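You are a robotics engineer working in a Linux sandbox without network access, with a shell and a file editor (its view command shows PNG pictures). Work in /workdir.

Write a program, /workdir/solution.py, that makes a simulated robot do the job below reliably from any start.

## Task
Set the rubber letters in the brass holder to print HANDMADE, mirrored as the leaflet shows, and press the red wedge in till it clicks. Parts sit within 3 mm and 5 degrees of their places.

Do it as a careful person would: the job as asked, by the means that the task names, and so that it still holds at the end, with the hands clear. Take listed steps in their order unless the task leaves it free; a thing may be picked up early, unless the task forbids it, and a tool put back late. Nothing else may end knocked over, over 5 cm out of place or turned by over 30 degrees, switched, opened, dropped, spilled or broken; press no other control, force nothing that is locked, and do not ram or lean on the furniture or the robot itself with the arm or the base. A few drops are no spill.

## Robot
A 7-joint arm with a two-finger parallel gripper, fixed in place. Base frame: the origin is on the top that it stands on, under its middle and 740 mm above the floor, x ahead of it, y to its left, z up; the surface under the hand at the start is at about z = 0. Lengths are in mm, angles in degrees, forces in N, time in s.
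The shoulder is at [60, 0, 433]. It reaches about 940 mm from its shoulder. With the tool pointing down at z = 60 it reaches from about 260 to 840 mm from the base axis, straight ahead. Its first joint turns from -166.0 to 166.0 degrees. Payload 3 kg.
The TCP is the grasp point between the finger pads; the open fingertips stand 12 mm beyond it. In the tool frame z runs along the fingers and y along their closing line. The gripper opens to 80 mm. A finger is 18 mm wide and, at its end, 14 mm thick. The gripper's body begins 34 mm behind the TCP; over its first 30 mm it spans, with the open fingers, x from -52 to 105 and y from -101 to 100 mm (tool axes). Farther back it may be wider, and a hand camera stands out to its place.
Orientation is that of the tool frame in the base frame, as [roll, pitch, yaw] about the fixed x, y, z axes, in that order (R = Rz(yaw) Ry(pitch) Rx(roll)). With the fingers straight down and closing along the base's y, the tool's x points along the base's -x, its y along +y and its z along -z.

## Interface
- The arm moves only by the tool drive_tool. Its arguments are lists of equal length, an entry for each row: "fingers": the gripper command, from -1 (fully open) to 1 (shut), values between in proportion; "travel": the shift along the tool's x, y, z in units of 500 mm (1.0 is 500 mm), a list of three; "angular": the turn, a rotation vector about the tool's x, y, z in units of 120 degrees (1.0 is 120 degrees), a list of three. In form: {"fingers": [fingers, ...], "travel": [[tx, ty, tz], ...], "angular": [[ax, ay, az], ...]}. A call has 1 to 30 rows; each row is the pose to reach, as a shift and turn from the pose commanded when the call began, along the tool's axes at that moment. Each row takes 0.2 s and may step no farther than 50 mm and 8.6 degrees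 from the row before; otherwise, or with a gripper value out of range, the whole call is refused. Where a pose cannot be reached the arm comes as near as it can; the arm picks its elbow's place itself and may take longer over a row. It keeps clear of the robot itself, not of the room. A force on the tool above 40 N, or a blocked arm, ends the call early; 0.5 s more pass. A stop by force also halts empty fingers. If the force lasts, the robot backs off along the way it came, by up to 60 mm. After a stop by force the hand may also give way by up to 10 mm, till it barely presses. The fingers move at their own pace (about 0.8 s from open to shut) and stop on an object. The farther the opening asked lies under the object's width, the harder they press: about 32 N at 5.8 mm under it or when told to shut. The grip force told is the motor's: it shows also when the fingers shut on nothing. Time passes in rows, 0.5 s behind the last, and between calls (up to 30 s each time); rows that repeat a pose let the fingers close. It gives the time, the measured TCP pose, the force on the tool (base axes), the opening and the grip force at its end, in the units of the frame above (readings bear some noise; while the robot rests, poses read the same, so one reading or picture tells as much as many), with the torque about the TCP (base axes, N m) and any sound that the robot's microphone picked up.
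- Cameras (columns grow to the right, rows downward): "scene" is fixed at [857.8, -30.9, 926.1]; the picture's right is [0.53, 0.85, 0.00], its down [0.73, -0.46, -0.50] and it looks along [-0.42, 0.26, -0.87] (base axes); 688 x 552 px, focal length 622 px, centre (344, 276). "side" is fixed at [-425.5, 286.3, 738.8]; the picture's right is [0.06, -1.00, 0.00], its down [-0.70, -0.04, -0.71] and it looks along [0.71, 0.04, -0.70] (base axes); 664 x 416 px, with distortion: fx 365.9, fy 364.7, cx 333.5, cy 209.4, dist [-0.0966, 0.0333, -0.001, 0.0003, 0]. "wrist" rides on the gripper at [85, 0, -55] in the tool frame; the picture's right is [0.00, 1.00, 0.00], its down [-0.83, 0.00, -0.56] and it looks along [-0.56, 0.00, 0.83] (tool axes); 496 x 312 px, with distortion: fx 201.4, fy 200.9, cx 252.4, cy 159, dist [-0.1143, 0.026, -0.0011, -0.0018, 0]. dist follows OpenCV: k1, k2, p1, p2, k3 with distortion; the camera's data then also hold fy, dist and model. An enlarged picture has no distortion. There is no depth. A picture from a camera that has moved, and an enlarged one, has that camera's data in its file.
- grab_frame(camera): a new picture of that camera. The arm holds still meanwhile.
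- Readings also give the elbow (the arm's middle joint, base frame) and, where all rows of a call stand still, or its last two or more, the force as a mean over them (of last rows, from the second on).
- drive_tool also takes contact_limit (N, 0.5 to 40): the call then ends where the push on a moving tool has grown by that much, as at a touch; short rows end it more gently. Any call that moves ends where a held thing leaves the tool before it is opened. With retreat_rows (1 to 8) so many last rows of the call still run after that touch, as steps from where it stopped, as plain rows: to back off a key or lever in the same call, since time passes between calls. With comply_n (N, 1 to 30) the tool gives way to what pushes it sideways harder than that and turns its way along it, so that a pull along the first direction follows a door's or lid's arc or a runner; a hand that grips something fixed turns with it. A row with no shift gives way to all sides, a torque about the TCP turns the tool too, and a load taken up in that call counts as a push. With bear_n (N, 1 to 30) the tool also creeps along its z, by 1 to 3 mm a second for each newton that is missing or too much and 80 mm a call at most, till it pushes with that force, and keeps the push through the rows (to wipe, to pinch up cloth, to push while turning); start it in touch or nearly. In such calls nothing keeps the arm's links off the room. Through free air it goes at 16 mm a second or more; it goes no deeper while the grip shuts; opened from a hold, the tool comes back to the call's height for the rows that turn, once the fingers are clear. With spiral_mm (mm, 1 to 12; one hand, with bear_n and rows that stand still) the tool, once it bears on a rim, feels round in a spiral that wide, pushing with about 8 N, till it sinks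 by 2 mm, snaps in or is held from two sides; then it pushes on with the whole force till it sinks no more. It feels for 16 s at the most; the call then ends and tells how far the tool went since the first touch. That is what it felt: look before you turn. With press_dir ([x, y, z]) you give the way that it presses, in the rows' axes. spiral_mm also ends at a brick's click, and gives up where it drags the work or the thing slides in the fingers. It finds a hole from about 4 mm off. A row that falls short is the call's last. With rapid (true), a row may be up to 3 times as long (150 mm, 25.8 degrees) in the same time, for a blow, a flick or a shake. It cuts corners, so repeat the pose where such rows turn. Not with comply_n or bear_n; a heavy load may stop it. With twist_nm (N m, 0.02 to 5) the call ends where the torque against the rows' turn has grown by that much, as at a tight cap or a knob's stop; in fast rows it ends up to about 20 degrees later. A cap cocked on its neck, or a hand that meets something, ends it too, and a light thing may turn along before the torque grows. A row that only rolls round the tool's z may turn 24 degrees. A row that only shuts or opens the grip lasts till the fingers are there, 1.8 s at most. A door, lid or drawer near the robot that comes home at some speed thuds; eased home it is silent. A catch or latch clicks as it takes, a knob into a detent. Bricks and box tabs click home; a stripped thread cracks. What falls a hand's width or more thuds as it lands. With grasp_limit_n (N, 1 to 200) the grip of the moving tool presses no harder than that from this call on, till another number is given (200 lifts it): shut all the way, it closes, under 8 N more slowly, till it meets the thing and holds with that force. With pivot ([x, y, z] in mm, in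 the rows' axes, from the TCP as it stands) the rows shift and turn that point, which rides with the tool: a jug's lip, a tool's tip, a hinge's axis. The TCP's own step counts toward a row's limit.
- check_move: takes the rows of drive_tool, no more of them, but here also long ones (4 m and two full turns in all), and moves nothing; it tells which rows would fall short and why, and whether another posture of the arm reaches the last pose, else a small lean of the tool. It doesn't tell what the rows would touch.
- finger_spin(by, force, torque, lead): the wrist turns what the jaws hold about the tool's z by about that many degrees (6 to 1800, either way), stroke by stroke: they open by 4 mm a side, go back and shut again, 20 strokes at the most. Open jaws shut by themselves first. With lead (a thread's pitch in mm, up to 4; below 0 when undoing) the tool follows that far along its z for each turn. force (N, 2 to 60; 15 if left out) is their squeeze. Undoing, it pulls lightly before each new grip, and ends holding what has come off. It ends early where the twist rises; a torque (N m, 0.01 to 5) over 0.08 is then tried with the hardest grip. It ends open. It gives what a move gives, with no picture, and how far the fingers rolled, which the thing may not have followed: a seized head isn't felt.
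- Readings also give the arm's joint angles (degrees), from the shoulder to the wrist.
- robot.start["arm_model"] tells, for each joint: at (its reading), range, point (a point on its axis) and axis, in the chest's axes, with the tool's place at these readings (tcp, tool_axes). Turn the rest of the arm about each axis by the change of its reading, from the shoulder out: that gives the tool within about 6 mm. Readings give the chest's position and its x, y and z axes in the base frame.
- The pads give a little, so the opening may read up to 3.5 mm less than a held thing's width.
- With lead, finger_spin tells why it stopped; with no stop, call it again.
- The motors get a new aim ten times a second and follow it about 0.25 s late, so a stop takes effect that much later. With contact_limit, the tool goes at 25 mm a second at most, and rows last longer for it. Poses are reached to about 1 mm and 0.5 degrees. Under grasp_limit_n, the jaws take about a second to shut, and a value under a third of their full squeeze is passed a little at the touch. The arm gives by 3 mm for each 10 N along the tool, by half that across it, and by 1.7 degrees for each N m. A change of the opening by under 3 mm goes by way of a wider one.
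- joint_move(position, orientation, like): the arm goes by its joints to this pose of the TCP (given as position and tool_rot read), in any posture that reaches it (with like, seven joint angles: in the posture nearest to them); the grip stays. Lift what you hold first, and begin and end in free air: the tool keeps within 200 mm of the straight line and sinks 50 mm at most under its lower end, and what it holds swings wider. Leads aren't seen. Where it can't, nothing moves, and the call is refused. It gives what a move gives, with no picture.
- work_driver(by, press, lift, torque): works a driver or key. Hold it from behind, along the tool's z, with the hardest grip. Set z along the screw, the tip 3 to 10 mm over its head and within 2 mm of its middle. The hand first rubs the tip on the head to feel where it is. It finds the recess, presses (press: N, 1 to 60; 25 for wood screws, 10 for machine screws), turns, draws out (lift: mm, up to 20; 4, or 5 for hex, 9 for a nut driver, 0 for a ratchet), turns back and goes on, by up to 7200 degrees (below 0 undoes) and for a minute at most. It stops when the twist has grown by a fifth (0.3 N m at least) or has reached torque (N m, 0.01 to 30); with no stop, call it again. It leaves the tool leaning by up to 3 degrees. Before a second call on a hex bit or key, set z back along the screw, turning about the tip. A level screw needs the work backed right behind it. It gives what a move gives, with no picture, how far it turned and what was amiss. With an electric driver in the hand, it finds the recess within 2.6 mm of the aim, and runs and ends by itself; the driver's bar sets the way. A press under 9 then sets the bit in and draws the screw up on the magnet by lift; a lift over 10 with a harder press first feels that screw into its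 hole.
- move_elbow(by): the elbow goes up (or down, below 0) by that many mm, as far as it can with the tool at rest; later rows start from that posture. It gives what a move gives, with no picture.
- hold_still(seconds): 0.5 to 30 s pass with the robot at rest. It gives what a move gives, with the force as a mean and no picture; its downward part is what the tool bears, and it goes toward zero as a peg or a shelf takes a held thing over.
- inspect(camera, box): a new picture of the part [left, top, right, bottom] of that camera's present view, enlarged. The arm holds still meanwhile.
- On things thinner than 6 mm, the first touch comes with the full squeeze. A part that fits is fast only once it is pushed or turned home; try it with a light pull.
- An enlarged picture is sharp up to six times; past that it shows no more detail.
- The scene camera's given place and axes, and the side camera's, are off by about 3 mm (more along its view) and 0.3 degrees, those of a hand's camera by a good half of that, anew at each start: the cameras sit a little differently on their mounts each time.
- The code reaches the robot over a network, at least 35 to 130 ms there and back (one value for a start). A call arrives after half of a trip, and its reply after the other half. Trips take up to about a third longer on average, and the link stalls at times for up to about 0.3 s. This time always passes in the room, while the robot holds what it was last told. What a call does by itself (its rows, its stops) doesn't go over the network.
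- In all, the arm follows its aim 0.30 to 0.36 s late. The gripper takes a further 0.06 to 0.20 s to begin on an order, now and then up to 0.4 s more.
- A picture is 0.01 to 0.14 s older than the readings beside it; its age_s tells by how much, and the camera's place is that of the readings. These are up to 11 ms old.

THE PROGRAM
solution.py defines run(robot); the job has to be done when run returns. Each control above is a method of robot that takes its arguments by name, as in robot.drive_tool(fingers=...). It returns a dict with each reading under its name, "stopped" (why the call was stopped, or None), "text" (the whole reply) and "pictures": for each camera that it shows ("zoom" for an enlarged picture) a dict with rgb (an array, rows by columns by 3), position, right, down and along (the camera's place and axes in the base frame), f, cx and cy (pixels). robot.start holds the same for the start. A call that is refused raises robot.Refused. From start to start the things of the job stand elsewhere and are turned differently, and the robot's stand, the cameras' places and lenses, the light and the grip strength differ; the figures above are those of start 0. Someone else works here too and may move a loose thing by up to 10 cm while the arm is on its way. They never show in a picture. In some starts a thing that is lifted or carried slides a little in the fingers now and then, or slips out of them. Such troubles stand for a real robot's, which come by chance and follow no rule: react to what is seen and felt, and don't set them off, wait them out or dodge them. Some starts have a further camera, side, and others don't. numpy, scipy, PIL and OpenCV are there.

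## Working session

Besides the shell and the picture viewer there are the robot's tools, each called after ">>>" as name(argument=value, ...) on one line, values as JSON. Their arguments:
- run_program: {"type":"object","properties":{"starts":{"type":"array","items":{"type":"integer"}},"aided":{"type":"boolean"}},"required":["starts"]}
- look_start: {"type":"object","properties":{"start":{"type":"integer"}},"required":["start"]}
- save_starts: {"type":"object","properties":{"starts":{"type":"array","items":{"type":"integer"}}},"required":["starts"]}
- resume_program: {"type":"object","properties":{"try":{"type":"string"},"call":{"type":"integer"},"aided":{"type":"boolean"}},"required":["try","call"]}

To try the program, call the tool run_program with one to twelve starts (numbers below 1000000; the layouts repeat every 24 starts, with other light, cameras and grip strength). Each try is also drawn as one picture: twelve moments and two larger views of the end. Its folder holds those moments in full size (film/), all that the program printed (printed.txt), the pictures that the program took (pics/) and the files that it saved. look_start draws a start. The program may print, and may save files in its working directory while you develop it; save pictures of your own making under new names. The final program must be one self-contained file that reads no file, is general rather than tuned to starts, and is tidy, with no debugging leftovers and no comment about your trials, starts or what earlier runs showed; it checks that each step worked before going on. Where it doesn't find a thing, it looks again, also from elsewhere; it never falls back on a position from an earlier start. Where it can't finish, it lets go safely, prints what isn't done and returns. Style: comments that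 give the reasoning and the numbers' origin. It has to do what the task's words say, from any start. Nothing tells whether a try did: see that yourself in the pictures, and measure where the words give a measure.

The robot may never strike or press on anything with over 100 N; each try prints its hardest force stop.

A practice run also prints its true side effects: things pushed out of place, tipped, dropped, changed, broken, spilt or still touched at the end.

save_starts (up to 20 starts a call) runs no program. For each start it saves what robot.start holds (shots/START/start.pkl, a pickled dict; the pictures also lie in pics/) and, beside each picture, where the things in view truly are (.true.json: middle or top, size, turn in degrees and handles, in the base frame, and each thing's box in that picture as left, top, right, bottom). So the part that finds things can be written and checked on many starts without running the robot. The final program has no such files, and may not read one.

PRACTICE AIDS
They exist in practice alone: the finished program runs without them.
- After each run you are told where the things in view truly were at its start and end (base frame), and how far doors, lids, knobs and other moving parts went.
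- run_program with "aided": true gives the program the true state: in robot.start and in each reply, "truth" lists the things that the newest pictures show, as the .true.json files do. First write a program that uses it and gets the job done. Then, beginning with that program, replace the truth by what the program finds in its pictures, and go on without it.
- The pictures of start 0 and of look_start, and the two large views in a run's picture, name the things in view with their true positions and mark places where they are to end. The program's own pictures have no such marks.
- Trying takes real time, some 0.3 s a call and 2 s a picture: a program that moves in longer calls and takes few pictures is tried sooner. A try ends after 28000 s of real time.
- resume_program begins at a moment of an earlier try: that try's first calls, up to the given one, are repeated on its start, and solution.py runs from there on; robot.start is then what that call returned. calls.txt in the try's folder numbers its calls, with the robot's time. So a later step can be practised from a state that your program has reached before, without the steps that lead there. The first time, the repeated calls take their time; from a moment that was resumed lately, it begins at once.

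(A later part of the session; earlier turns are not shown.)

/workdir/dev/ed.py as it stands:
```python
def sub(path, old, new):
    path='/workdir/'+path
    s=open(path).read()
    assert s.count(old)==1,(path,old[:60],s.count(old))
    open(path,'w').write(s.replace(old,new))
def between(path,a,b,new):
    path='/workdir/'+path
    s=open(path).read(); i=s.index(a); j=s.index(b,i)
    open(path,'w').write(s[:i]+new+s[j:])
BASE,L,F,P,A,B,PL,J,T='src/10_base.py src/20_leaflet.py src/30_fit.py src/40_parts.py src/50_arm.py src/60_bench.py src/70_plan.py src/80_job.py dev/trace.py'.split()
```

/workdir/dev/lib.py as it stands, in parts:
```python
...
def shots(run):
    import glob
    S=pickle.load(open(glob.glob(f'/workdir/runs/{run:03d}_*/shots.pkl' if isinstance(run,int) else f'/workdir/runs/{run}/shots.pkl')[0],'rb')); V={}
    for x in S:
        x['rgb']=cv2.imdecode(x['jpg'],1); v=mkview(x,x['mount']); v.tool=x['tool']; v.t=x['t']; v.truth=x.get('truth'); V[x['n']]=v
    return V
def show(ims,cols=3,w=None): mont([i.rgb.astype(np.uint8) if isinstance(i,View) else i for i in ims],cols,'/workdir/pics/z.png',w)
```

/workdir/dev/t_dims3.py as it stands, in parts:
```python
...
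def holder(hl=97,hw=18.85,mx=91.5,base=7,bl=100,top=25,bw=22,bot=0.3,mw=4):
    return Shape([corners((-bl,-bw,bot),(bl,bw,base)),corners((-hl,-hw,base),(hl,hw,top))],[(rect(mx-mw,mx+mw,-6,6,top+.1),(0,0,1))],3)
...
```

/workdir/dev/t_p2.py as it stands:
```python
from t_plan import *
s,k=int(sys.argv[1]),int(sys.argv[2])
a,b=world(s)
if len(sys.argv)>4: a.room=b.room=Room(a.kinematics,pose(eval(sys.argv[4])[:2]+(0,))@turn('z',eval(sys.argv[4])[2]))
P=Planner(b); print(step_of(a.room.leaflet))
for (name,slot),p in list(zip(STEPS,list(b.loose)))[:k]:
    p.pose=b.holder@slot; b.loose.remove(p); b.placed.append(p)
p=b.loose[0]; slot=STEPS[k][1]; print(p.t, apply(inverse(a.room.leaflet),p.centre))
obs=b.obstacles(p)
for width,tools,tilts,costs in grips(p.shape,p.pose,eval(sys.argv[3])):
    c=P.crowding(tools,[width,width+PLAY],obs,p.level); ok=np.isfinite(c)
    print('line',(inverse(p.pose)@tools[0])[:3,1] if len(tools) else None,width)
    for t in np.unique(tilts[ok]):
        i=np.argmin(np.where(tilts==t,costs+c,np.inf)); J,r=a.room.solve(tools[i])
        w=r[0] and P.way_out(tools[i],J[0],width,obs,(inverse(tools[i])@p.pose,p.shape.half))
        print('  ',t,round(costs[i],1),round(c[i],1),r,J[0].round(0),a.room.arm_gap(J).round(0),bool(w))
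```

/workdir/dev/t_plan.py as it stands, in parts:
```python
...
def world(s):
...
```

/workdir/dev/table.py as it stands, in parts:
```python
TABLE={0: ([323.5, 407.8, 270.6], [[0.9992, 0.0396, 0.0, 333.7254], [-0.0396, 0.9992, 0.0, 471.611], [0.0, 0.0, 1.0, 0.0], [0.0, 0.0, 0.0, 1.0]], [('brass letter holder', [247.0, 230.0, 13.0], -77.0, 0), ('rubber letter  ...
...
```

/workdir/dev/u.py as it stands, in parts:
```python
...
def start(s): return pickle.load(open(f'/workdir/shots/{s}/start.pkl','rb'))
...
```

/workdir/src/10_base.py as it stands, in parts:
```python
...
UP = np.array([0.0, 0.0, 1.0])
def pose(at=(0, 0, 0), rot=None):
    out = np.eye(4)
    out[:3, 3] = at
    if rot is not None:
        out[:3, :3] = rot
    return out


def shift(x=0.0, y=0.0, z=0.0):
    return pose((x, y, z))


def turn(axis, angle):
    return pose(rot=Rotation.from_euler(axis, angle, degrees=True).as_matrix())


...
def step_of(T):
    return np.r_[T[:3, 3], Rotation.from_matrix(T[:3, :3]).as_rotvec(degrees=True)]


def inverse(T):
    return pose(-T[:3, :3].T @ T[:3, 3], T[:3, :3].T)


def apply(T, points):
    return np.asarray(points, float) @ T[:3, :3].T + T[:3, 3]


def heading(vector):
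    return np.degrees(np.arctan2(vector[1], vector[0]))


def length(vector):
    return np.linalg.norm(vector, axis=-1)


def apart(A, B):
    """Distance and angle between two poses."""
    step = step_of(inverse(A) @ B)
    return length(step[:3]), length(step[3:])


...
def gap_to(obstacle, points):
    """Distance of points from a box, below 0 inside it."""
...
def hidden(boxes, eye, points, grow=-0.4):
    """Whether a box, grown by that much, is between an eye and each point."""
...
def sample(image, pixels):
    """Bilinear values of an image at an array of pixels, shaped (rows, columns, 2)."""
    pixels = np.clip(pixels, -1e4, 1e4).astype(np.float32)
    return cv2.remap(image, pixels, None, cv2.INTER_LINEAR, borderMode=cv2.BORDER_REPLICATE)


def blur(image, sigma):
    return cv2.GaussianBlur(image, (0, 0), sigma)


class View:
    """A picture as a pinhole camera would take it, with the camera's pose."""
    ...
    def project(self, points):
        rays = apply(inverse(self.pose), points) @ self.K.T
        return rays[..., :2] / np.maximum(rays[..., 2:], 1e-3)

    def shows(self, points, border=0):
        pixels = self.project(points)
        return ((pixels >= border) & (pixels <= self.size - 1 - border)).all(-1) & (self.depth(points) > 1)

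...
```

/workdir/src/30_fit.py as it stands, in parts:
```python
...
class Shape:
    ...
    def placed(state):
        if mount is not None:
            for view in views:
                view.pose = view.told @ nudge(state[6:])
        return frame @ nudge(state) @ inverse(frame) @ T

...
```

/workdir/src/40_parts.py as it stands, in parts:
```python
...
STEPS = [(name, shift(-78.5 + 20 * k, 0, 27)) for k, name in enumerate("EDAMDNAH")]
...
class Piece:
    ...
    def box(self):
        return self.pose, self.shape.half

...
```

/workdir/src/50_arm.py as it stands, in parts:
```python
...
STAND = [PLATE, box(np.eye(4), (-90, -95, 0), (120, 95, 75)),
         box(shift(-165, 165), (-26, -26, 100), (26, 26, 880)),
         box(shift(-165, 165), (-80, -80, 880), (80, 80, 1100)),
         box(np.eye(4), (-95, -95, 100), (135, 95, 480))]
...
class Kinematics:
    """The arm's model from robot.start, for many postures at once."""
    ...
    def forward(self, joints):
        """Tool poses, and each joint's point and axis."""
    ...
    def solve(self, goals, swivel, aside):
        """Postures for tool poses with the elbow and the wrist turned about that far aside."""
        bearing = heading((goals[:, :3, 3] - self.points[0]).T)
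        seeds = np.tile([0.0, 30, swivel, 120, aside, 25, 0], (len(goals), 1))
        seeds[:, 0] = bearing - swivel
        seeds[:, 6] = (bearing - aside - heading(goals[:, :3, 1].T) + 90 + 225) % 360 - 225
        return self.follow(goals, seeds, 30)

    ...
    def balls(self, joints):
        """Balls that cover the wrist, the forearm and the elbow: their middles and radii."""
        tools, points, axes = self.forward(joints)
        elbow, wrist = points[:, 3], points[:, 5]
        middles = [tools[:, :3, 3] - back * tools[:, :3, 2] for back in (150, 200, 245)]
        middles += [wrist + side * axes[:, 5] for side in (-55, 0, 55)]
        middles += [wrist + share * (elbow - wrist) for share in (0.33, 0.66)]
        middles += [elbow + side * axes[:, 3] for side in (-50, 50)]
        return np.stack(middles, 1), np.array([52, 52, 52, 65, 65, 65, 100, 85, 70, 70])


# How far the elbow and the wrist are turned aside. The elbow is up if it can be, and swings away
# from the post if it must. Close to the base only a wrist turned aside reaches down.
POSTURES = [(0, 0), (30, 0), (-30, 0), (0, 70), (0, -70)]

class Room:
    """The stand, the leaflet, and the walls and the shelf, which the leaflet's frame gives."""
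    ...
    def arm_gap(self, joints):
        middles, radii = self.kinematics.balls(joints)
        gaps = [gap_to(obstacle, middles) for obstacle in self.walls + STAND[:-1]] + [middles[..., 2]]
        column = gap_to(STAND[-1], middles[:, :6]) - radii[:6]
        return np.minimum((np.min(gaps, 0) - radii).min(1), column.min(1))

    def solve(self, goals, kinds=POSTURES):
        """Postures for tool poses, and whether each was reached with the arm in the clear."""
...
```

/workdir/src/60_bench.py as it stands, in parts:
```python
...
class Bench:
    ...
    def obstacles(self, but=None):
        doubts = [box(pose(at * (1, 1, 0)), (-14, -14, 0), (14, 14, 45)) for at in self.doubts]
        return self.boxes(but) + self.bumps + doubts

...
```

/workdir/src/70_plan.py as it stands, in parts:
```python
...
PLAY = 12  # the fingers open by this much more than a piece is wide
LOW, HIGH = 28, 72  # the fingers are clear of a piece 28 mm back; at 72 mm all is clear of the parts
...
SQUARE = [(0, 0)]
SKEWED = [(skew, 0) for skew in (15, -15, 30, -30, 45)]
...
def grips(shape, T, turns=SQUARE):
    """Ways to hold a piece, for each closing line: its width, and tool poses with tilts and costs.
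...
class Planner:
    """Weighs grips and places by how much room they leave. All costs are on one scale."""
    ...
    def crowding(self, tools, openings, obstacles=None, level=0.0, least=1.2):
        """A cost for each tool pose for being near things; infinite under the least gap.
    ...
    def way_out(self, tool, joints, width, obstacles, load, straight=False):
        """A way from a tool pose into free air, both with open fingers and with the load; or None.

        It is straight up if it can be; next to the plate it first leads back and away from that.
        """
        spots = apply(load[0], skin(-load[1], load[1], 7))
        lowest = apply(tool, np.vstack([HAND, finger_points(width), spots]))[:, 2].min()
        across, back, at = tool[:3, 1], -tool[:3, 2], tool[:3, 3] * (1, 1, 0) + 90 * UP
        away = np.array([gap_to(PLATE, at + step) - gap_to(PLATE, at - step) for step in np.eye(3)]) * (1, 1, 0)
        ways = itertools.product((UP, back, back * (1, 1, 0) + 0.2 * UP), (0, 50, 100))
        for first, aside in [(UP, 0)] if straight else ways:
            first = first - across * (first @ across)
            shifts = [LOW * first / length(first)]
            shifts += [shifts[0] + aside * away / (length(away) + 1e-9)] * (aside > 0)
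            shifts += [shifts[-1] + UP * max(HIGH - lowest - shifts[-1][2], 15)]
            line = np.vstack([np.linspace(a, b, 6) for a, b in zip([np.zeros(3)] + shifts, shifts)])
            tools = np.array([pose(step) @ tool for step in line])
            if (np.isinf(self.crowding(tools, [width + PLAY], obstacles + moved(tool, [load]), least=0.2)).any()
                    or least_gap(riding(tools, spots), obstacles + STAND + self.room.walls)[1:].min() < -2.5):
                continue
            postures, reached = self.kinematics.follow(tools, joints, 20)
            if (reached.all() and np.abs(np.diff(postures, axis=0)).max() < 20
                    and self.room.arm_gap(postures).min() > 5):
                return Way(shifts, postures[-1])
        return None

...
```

View /workdir/pics/z.png

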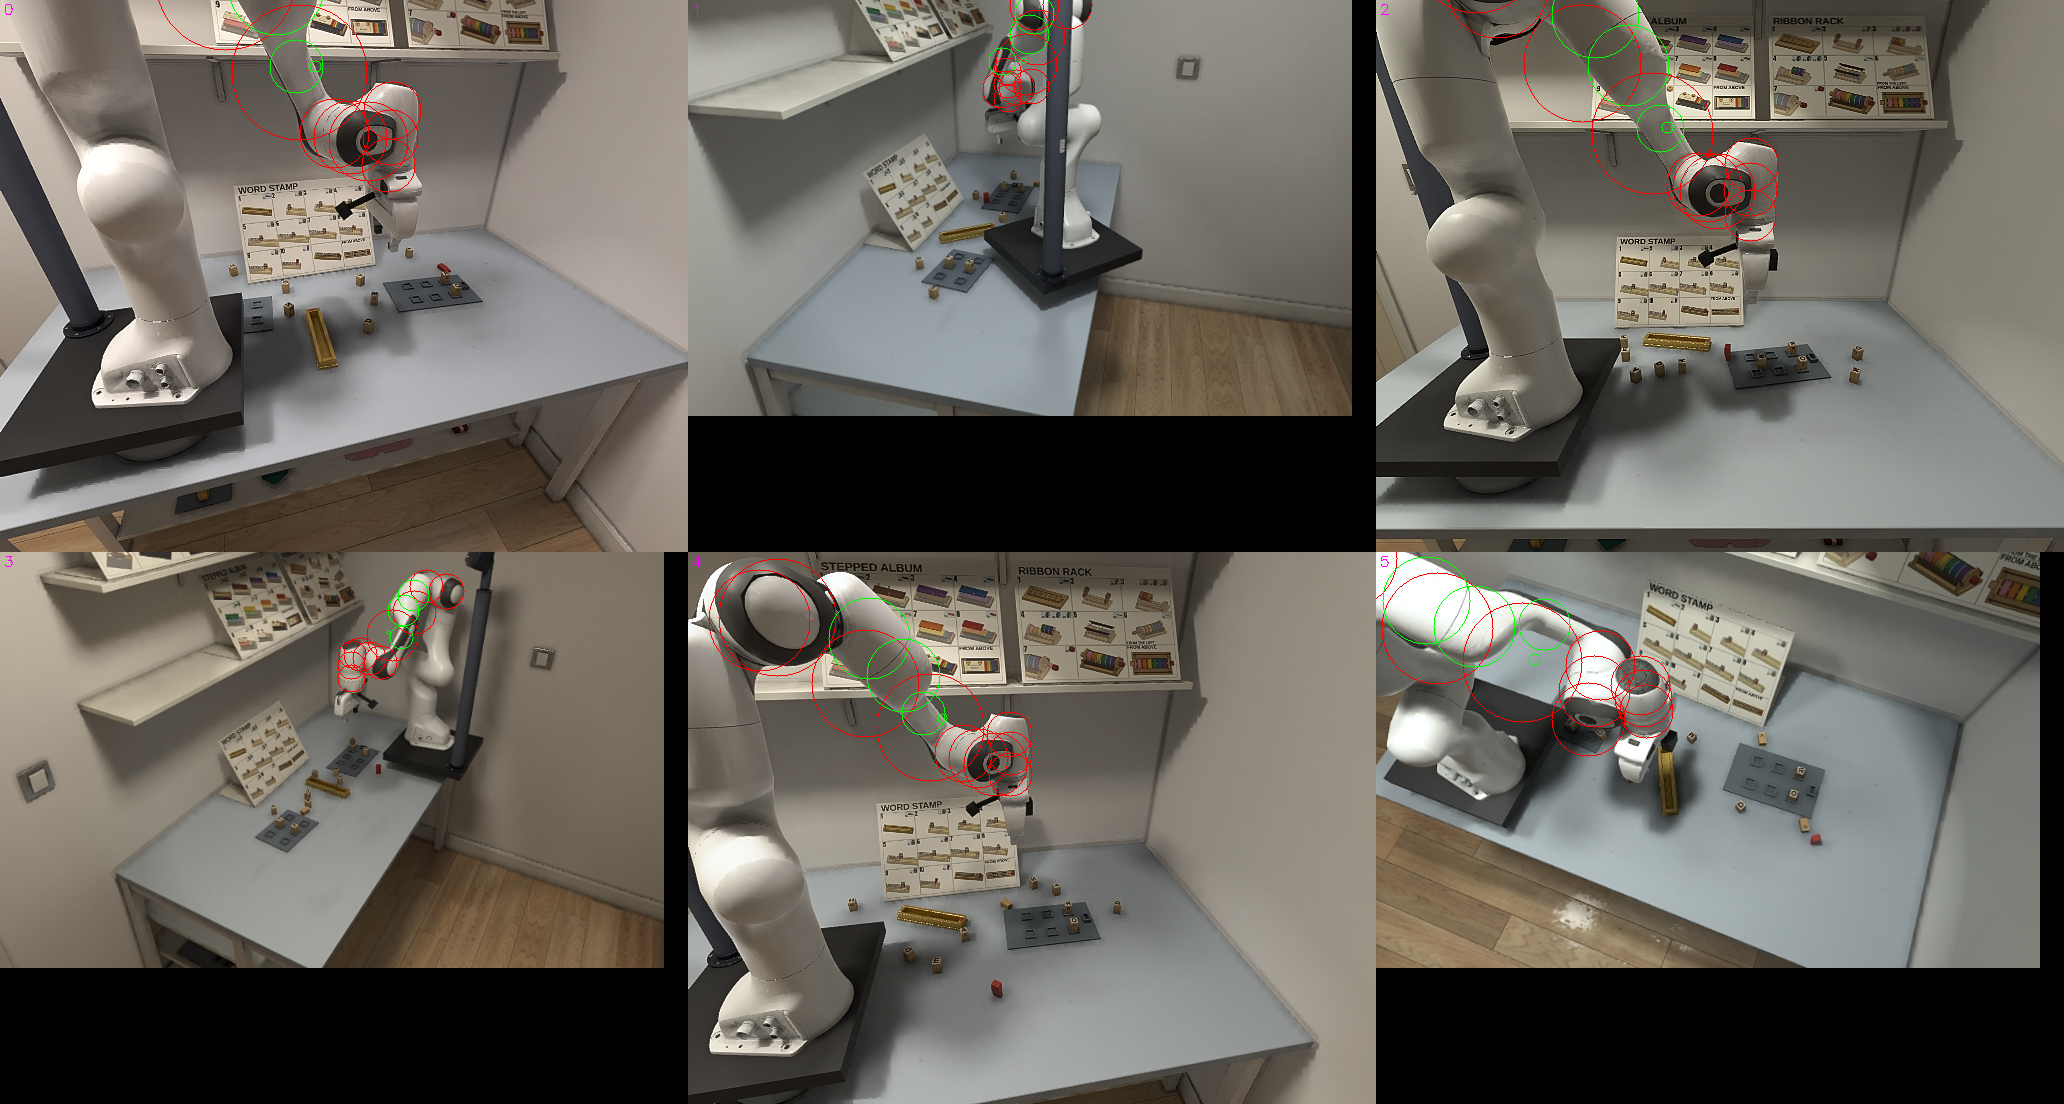

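```bash
cd /workdir/dev && export OMP_NUM_THREADS=1 && python - <<'E'
from ed import *
between(A,'''        elbow, wrist = points[:, 3], points[:, 5]''','''

# How far the elbow''','''        wrist, forearm, sideways = points[:, 5], -axes[:, 4], axes[:, 5]
        balls = [(tools[:, :3, 3] - back * tools[:, :3, 2], 52) for back in (150, 200, 245)]
        # The forearm runs along its joint's axis, and comes to the wrist from one side.
        balls += [(wrist + up * forearm + side * sideways, radius) for up, side, radius in
                  ((0, -10, 62), (0, 65, 65), (120, 70, 52), (220, 0, 63), (280, 0, 63), (335, 0, 63))]
        balls += [(points[:, 3] + side * axes[:, 3], 70) for side in (-50, 50)]
        middles, radii = zip(*balls)
        return np.stack(middles, 1), np.array(radii)
''')
sub(A,"column = gap_to(STAND[-1], middles[:, :6]) - radii[:6]","column = gap_to(STAND[-1], middles[:, :5]) - radii[:5]  # the wrist against the first links")
sub(PL,'''        It is straight up if it can be; next to the plate it first leads back and away from that.''','''        It is straight up if it can be; else it first leads back, and away from the plate or the wall.''')
between(PL,'''        ways = itertools.product((UP, back''','''            shifts += [shifts[-1] + UP''','''        asides = [[]] + [[far * way / (length(way) + 1e-9)] for far in (50, 100) for way in (away, -self.room.leaflet[:3, 1])]
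        for first, aside in [(UP, [])] if straight else itertools.product((UP, back, back * (1, 1, 0) + 0.2 * UP), asides):
            first = first - across * (first @ across)
            shifts = list(np.cumsum([LOW * first / length(first)] + aside, 0))
''')
E
cat ed.py; sed -n '/def way_out/,/return None/p' ../src/70_plan.py; sed -n '/def balls/,/^POSTURES/p' ../src/50_arm.py
```

```text
def sub(path, old, new):
    path='/workdir/'+path
    s=open(path).read()
    assert s.count(old)==1,(path,old[:60],s.count(old))
    open(path,'w').write(s.replace(old,new))
def between(path,a,b,new):
    path='/workdir/'+path
    s=open(path).read(); i=s.index(a); j=s.index(b,i)
    open(path,'w').write(s[:i]+new+s[j:])
BASE,L,F,P,A,B,PL,J,T='src/10_base.py src/20_leaflet.py src/30_fit.py src/40_parts.py src/50_arm.py src/60_bench.py src/70_plan.py src/80_job.py dev/trace.py'.split()
    def way_out(self, tool, joints, width, obstacles, load, straight=False):
        """A way from a tool pose into free air, both with open fingers and with the load; or None.

        It is straight up if it can be; else it first leads back, and away from the plate or the wall.
        """
        spots = apply(load[0], skin(-load[1], load[1], 7))
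        lowest = apply(tool, np.vstack([HAND, finger_points(width), spots]))[:, 2].min()
        across, back, at = tool[:3, 1], -tool[:3, 2], tool[:3, 3] * (1, 1, 0) + 90 * UP
        away = np.array([gap_to(PLATE, at + step) - gap_to(PLATE, at - step) for step in np.eye(3)]) * (1, 1, 0)
        asides = [[]] + [[far * way / (length(way) + 1e-9)] for far in (50, 100) for way in (away, -self.room.leaflet[:3, 1])]
        for first, aside in [(UP, [])] if straight else itertools.product((UP, back, back * (1, 1, 0) + 0.2 * UP), asides):
            first = first - across * (first @ across)
            shifts = list(np.cumsum([LOW * first / length(first)] + aside, 0))
            shifts += [shifts[-1] + UP * max(HIGH - lowest - shifts[-1][2], 15)]
            line = np.vstack([np.linspace(a, b, 6) for a, b in zip([np.zeros(3)] + shifts, shifts)])
            tools = np.array([pose(step) @ tool for step in line])
            if (np.isinf(self.crowding(tools, [width + PLAY], obstacles + moved(tool, [load]), least=0.2)).any()
                    or least_gap(riding(tools, spots), obstacles + STAND + self.room.walls)[1:].min() < -2.5):
                continue
            postures, reached = self.kinematics.follow(tools, joints, 20)
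            if (reached.all() and np.abs(np.diff(postures, axis=0)).max() < 20
                    and self.room.arm_gap(postures).min() > 5):
                return Way(shifts, postures[-1])
        return None
    def balls(self, joints):
        """Balls that cover the wrist, the forearm and the elbow: their middles and radii."""
        tools, points, axes = self.forward(joints)
        wrist, forearm, sideways = points[:, 5], -axes[:, 4], axes[:, 5]
        balls = [(tools[:, :3, 3] - back * tools[:, :3, 2], 52) for back in (150, 200, 245)]
        # The forearm runs along its joint's axis, and comes to the wrist from one side.
        balls += [(wrist + up * forearm + side * sideways, radius) for up, side, radius in
                  ((0, -10, 62), (0, 65, 65), (120, 70, 52), (220, 0, 63), (280, 0, 63), (335, 0, 63))]
        balls += [(points[:, 3] + side * axes[:, 3], 70) for side in (-50, 50)]
        middles, radii = zip(*balls)
        return np.stack(middles, 1), np.array(radii)


# How far the elbow and the wrist are turned aside. The elbow is up if it can be, and swings away
# from the post if it must. Close to the base only a wrist turned aside reaches down.
POSTURES = [(0, 0), (30, 0), (-30, 0), (0, 70), (0, -70)]
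```

```bash
cd /workdir/dev && export OMP_NUM_THREADS=1 && python t_p2.py 3 7 SQUARE "(362.2,425.6,2.6)"; python t_p2.py 3 7 SQUARE; python t_p2.py 3 7 SKEWED "(362.2,425.6,2.6)" | grep -v line
```

```text
[362.2 425.6   0.    0.    0.    2.6]
('rubber letter h', [108.0, 487.0, 18.0], -150.0, 0) [-251.15   72.87   18.  ]
line [1. 0. 0.] 20.0
line [0. 1. 0.] 20.0
   45 29.3 10.0 [False] [  96.   44.   -3.  126. -107.   40.  -12.] [-59.] False
   50 24.9 7.1 [False] [  98.   46.   -3.  126. -107.   45.  -10.] [-52.] False
line [-1. -0.  0.] 20.0
line [-0. -1.  0.] 20.0
   -40 23.3 11.6 [False] [148.  68. -44. 136.  -3. -11.  99.] [-55.] False
   -30 23.1 12.5 [False] [135.  59. -40. 135. -16. -11.  99.] [-26.] False
   -20 27.5 34.7 [False] [118.  50. -30. 133. -32.  -8. 101.] [-31.] False
[364.4  429.27   0.     0.     0.     2.36]
('rubber letter h', [108.0, 487.0, 18.0], -150.0, 0) [-253.79   68.24   18.  ]
line [1. 0. 0.] 20.0
line [0. 1. 0.] 20.0
   40 29.4 32.8 [False] [  94.   44.   -3.  126. -106.   34.  -15.] [-64.] False
   45 25.6 10.0 [False] [  96.   44.   -3.  126. -107.   40.  -12.] [-59.] False
   50 23.9 6.7 [False] [  98.   46.   -3.  126. -107.   45.  -10.] [-52.] False
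line [-1. -0.  0.] 20.0
line [-0. -1.  0.] 20.0
   -40 25.6 8.9 [False] [148.  68. -45. 136.  -3. -11.  99.] [-55.] False
   -30 19.7 8.6 [False] [134.  59. -40. 135. -17. -12.  99.] [-23.] False
   -20 27.5 11.8 [False] [118.  50. -30. 133. -32.  -8. 101.] [-31.] False
[362.2 425.6   0.    0.    0.    2.6]
('rubber letter h', [108.0, 487.0, 18.0], -150.0, 0) [-251.15   72.87   18.  ]
   40 33.9 41.5 [False] [  91.   43.   -2.  127. -126.   33.  -11.] [-66.] False
   45 30.1 12.5 [False] [  93.   44.   -2.  128. -127.   39.   -8.] [-61.] False
   50 29.4 7.9 [False] [  96.   44.   -2.  129. -127.   44.   -5.] [-55.] False
   40 68.8 35.3 [False] [  85.   41.    1.  130. -146.   32.  -10.] [-58.] False
   45 46.1 29.0 [False] [  88.   42.    1.  131. -147.   39.   -6.] [-60.] False
   50 45.2 20.2 [False] [  91.   43.   -0.  133. -147.   46.   -3.] [-60.] False
   -40 29.2 13.3 [False] [   8.   93.   58.  137. -155.   85.  113.] [54.] False
   -30 37.3 15.1 [False] [   8.   91.   60.  135. -142.   79.  111.] [63.] False
   -20 57.9 42.5 [False] [120.  51. -35. 135. -39. -16.  93.] [-29.] False
   -40 68.8 35.3 [False] [   9.   82.   55.  138. -156.   69.  110.] [46.] False
```

```bash
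cd /workdir/dev && export OMP_NUM_THREADS=1 && python - <<'E'
from lib import *
from table import TABLE
import os
# wall line in survey views
ims=[]
for run in ('017_start3','017_start0','017_start2','017_start5','017_start6','017_start7','017_start13','017_start14','013_start19'):
    V=shots(run); s=int(run.split('start')[1]); L=np.array(TABLE[s][1])
    for n in (1,2):
        v=V[n]; U,W=np.meshgrid(np.arange(-700,700,2.),np.arange(280,120,-2.)); X=apply(L,np.stack([U,W,0*U],-1))
        im=sample(v.rgb,v.project(X)); im[~v.shows(X)]=0; im=im.astype(np.uint8); im[40,::8]=(255,0,0); ims.append(im)
show(ims,2)
E
```

```text
(no output)
```

View /workdir/pics/z.png

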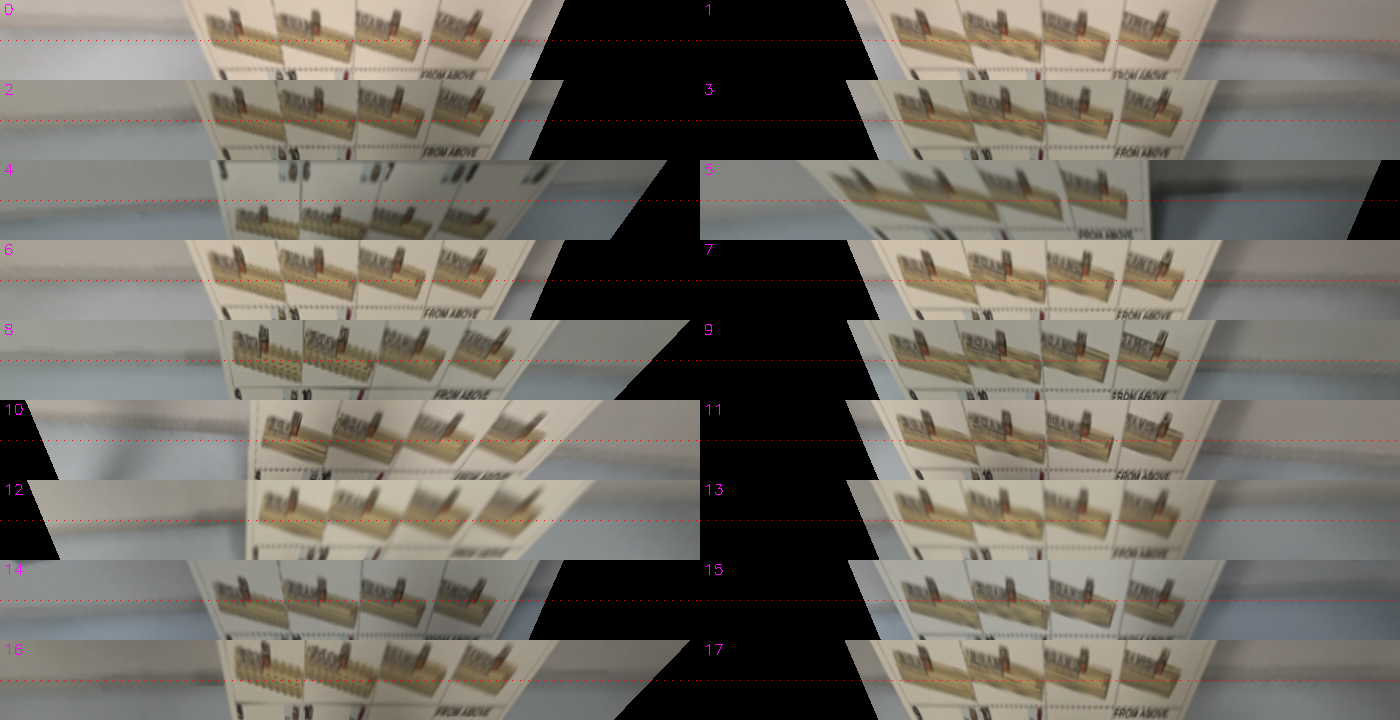

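```bash
cd /workdir/dev && export OMP_NUM_THREADS=1 && sed -n '/^def tints/,/^def match/p' ../src/30_fit.py | head -40; cat > t_wall.py <<'E'
from lib import *
from table import TABLE
def locate_wall(views, leaflet, screens):
    line = np.outer(np.arange(-660, 661, 10), (1, 0, 0))
    frames = [leaflet @ shift(y=away) @ turn("z", yaw) for away in range(170, 231, 3) for yaw in np.arange(-9, 9.1, 0.5)]
    steps, count = 0, 0
    for view in views:
        blue = blur(np.log((view.rgb[..., 2] + 12) / (view.rgb[..., 0] + 12)), 0.7)
        sides = [np.array([apply(frame, line + (0, y, 0)) for frame in frames]) for y in (-10, 10)]
        plain = np.all([view.shows(side, 3) & ~hidden(screens, view.eye, side, 15) for side in sides], 0)
        front, behind = (sample(blue, view.project(side)) for side in sides)
        steps = steps + (plain * np.clip(front - behind, -0.15, 0.15)).sum(1); count=count+plain.sum(1)
    i=np.argmax(steps)
    return frames[i], steps[i]/max(count[i],1), count[i]
W={}
for s in range(24):
    st=start(s); L=np.array(TABLE[s][1]); R=Room(Kinematics(st),L)
    vs=[View(p) for c,p in st['pictures'].items() if c!='wrist']
    f,sc,n=locate_wall(vs,L,R.screens); W[s]=f
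    out='%d start: y %.0f yaw %.1f abs %.1f score %.3f n %d'%(s,*step_of(inverse(L)@f)[[1,5]],heading(f[:3,0]),sc,n)
    for run in glob.glob('/workdir/runs/01[37]_start%d'%s):
        V=shots(run.split('/')[-1]); f,sc,n=locate_wall([V[1],V[2]],L,V[1].screens)
        out+=' | wrist: y %.0f yaw %.1f abs %.1f score %.3f n %d'%(*step_of(inverse(L)@f)[[1,5]],heading(f[:3,0]),sc,n)
    print(out)
pickle.dump(W,open('/workdir/data/walls.pkl','wb'))
E
python t_wall.py
```

```text
def tints(rgb):
    """Red over blue and red over green, as logarithms, which a shadow hardly changes."""
    logs = np.log(rgb + 8)
    return logs[..., :1] - logs[..., 2:0:-1]


def find_edges(view, pixels, normals, reach, by_tint):
    """For each point, the offset along its normal of the likeliest edge, and that edge's contrast.

    Tint alone passes over shadows and highlights; plain colours place an edge without bias.
    """
    sigma = max(0.8, reach / 7)
    offsets = np.linspace(-reach - sigma, reach + sigma, 41)
    profile = sample(blur(view.rgb, sigma), pixels[:, None] + offsets[:, None] * normals[:, None])
    if by_tint:
        profile = 0.5 * tints(profile)
    else:
        profile = profile @ np.array([[0.25, 0.25, 0.25], [1.2, 0, -1.2], [1.2, -1.2, 0]]).T
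        profile /= profile[..., :1].mean(1, keepdims=True) + 20
    slope = length(np.gradient(profile, offsets, axis=1)) * sigma
    peak = (slope[:, 1:-1] >= slope[:, :-2]) & (slope[:, 1:-1] > slope[:, 2:])
    best = (peak * np.sqrt(slope[:, 1:-1]) * np.exp(-0.7 * (offsets[1:-1] / reach) ** 2)).argmax(1)
    rows = np.arange(len(pixels))
    before, at, after = (slope[rows, best + k] for k in range(3))
    between = np.clip(0.5 * (after - before) / (2 * at - before - after + 1e-9), -0.5, 0.5)
    return offsets[best + 1] + between * (offsets[1] - offsets[0]), at * peak[rows, best]


def fit(views, shape, T, spread, axes=np.eye(3), reaches=(3, 2, 1.2, 0.8, 0.6), mount=None):
    """Moves a shape till its edges lie on those in the views; gives its pose and the share that do.

    The spread says how far it may be from T: three shifts and three turns along the given axes.
    Each round looks for edges within one of the reaches; the wide ones use only the bold edges and
    tint, so as not to catch on a parallel edge nearby. With a mount, the hand camera's place is
    solved for too and given as a third result.
    """
    frame = pose(T[:3, 3], axes)
    # The hand camera is said to be off by about 1.7 mm and 0.17 degrees.
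    spread = np.array([*spread, *([2, 2, 2, 0.2, 0.2, 0.2] if mount is not None else [])], float)
    state = np.r_[np.zeros(6), step_of(mount) if mount is not None else []]
0 start: y 209 yaw 1.5 abs -0.8 score 0.096 n 65 | wrist: y 209 yaw 2.0 abs -0.3 score 0.080 n 32
1 start: y 176 yaw -7.5 abs -93.3 score 0.085 n 44
2 start: y 200 yaw 3.5 abs -44.5 score 0.100 n 89 | wrist: y 197 yaw 3.0 abs -45.0 score 0.092 n 87
3 start: y 206 yaw -2.5 abs -0.1 score 0.074 n 60 | wrist: y 215 yaw -4.0 abs -1.6 score 0.083 n 34
4 start: y 200 yaw 1.0 abs -45.1 score 0.100 n 92
5 start: y 197 yaw -1.0 abs -90.3 score 0.081 n 99 | wrist: y 182 yaw 0.5 abs -88.8 score 0.082 n 34
6 start: y 197 yaw -1.0 abs -0.1 score 0.057 n 65 | wrist: y 182 yaw -1.0 abs -0.1 score 0.087 n 62
7 start: y 170 yaw -7.0 abs 41.9 score 0.051 n 52 | wrist: y 194 yaw -4.0 abs 44.9 score 0.094 n 72
8 start: y 212 yaw -3.0 abs -0.4 score 0.107 n 74
9 start: y 206 yaw 3.5 abs 0.2 score 0.097 n 78
10 start: y 173 yaw -0.5 abs 1.4 score 0.057 n 63
11 start: y 194 yaw -0.5 abs -0.0 score 0.100 n 95
12 start: y 209 yaw -0.5 abs -0.6 score 0.086 n 91
13 start: y 206 yaw 3.5 abs 0.1 score 0.105 n 75 | wrist: y 206 yaw 3.5 abs 0.1 score 0.087 n 66
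14 start: y 200 yaw 2.5 abs 0.2 score 0.107 n 73 | wrist: y 188 yaw 2.5 abs 0.2 score 0.080 n 33
15 start: y 209 yaw -3.5 abs -0.4 score 0.089 n 61
16 start: y 218 yaw 2.0 abs -88.3 score 0.082 n 54
17 start: y 200 yaw -1.0 abs 0.2 score 0.076 n 116
18 start: y 206 yaw 2.0 abs -89.1 score 0.042 n 50
19 start: y 203 yaw 1.0 abs -0.1 score 0.054 n 36 | wrist: y 191 yaw 1.0 abs -0.1 score 0.083 n 64
20 start: y 212 yaw -6.5 abs -89.7 score 0.107 n 82
21 start: y 176 yaw 4.5 abs 4.6 score 0.054 n 51
22 start: y 206 yaw -1.5 abs 45.1 score 0.104 n 78
23 start: y 194 yaw 1.5 abs -0.2 score 0.082 n 78
```

```bash
cd /workdir/dev && export OMP_NUM_THREADS=1 && cat > t_w.py <<'E'
from t_plan import *
s,k=3,7
a,b=world(s)
a.room=b.room=Room(a.kinematics,pose((362.2,425.6,0))@turn('z',2.6))
Wf=pose((362.2,425.6,0))
a.room.walls=[a.room.sheet,box(Wf,(-2000,185,0),(2000,600,2000)),box(Wf,(710,-2000,0),(1200,600,2000)),box(Wf,(-2000,-20,570),(2000,600,900)),box(Wf,(-2000,50,490),(2000,600,600))]
P=Planner(b)
for (name,slot),p in list(zip(STEPS,list(b.loose)))[:k]:
    p.pose=b.holder@slot; b.loose.remove(p); b.placed.append(p)
p=b.loose[0]; slot=STEPS[k][1]
obs=b.obstacles(p)
def who(J):
    m,r=a.kinematics.balls(J); G=np.array([gap_to(o,m)[0]-r for o in a.room.walls+STAND[:-1]]); i=np.unravel_index(G.argmin(),G.shape); return (int(i[0]),int(i[1]),int(G.min()))
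for turns in (SQUARE,SKEWED):
  for width,tools,tilts,costs in grips(p.shape,p.pose,turns):
    c=P.crowding(tools,[width,width+PLAY],obs,p.level); ok=np.isfinite(c)
    for t in np.unique(tilts[ok]):
        i=np.argmin(np.where(tilts==t,costs+c,np.inf)); res=[]
        for kind in itertools.product((0,30,-30,50,-50,70,-70),(0,70,-70,110,-110)):
            J,_=a.kinematics.solve(tools[i][None],*kind)
            if apart(a.kinematics.forward(J)[0][0],tools[i])[0]<1.5: res.append((a.room.arm_gap(J)[0],kind,J[0]))
        res.sort(key=lambda e:-e[0])
        print(round(width),t,round(c[i]),' | '.join('%s %s %s'%(kind,J.round(),who(J)) for g,kind,J in res[:2]))
E
python t_w.py
```

```text
20 45 10 (70, -110) [  35.   69.   51.  131. -131.   83.  -33.] (3, 8, 80) | (70, -70) [  39.   66.   49.  131. -128.   79.  -31.] (3, 8, 61)
20 50 7 (70, -110) [  37.   70.   50.  131. -133.   87.  -31.] (3, 8, 81) | (70, -70) [  41.   66.   48.  130. -131.   84.  -29.] (3, 8, 62)
20 -40 9 (50, 70) [125.  62. -15. 119.  87. -27.   1.] (7, 10, -12) | (70, 70) [125.  62. -15. 119.  87. -27.   1.] (7, 10, -12)
20 -30 9 (30, 70) [113.  57.  -6. 119.  88. -24. -10.] (3, 8, 17) | (70, 70) [112.  56.  -6. 119.  88. -25. -10.] (3, 8, 17)
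20 -20 20 (-30, 0) [119.  50. -25. 135.   3.  -8.  71.] (3, 8, 3) | (-50, 0) [119.  50. -25. 135.   2.  -8.  71.] (3, 8, 3)
24 45 9 (70, -110) [  39.   71.   53.  125. -119.   88.  -25.] (3, 8, 72) | (70, -70) [  42.   68.   50.  125. -116.   85.  -24.] (3, 8, 56)
24 50 6 (70, -110) [  42.   72.   52.  125. -120.   93.  -24.] (3, 10, 71) | (70, -70) [  44.   69.   50.  124. -118.   90.  -23.] (3, 8, 59)
24 40 42 (70, -70) [  32.   64.   48.  134. -138.   67.  -42.] (0, 0, 78) | (70, -110) [  29.   68.   50.  134. -140.   70.  -45.] (0, 0, 78)
24 45 13 (70, -70) [  34.   65.   47.  134. -142.   72.  -39.] (3, 8, 76) | (70, -110) [  30.   68.   49.  135. -143.   75.  -42.] (5, 4, 73)
24 50 8 (70, -70) [  36.   65.   46.  135. -145.   77.  -36.] (5, 4, 70) | (70, -110) [  33.   68.   48.  135. -147.   79.  -38.] (5, 4, 64)
27 45 10 (70, -110) [  42.   73.   54.  119. -108.   92.  -19.] (4, 8, 66) | (70, -70) [  44.   71.   52.  119. -106.   90.  -18.] (3, 8, 58)
27 50 7 (70, -110) [  45.   74.   53.  117. -109.   97.  -18.] (4, 8, 62) | (70, -70) [  46.   72.   51.  117. -107.   95.  -17.] (4, 8, 55)
27 40 35 (70, -70) [  27.   63.   48.  136. -148.   58.  -51.] (0, 0, 72) | (70, -110) [  25.   64.   49.  136. -149.   59.  -53.] (0, 0, 72)
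27 45 29 (70, -70) [  32.   60.   44.  136. -153.   61.  -43.] (5, 4, 72) | (70, -110) [  31.   61.   45.  136. -153.   62.  -44.] (5, 4, 70)
27 50 20 (70, -110) [  38.   58.   40.  137. -156.   65.  -36.] (3, 8, 58) | (70, -70) [  39.   57.   40.  137. -155.   65.  -36.] (3, 8, 54)
24 -40 9 (70, -110) [  51.   56.   40.  125. -107.   68. -203.] (3, 8, 6) | (70, -70) [  51.   56.   40.  125. -107.   67. -203.] (3, 8, 4)
24 -30 8 (0, 110) [117.  63. -15.  99. 141. -27. -49.] (1, 4, -17) | (30, 110) [117.  63. -15.  99. 141. -27. -49.] (1, 4, -17)
24 -20 11 (-30, 0) [121.  50. -27. 133.   2.   0.  86.] (3, 8, 1) | (-50, 0) [123.  50. -27. 133.   9.   0.  81.] (7, 10, -2)
24 -40 13 (70, -110) [  65.   45.   21.  129. -128.   45. -203.] (3, 8, -11) | (50, -110) [  66.   45.   20.  129. -128.   44. -203.] (3, 8, -11)
24 -30 15 (0, -70) [   8.   91.   60.  135. -142.   79.  111.] (0, 0, 62) | (30, -70) [   8.   91.   60.  135. -142.   79.  111.] (0, 0, 62)
24 -20 43 (30, -70) [  12.   82.   60.  132. -126.   68.  109.] (0, 0, 44) | (50, -70) [  11.   84.   61.  132. -127.   69.  108.] (0, 0, 44)
27 -40 9 (70, -110) [  42.   68.   52.  120. -104.   84. -199.] (3, 8, 48) | (70, -70) [  43.   66.   50.  120. -103.   82. -199.] (3, 8, 41)
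27 -30 6 (70, -110) [  37.   66.   51.  122. -102.   72. -203.] (0, 3, 36) | (70, -70) [  38.   65.   50.  122. -101.   71. -203.] (0, 3, 36)
27 -20 11 (-30, 0) [121.  49. -27. 130.   2.   8. 100.] (3, 8, -3) | (0, 0) [120.  49. -26. 130.  -1.   8. 102.] (3, 8, -5)
27 -40 35 (-70, -110) [  12.   79.   54.  138. -155.   68.  113.] (5, 4, 50) | (-50, -70) [  11.   80.   55.  138. -155.   68.  112.] (5, 4, 49)
```

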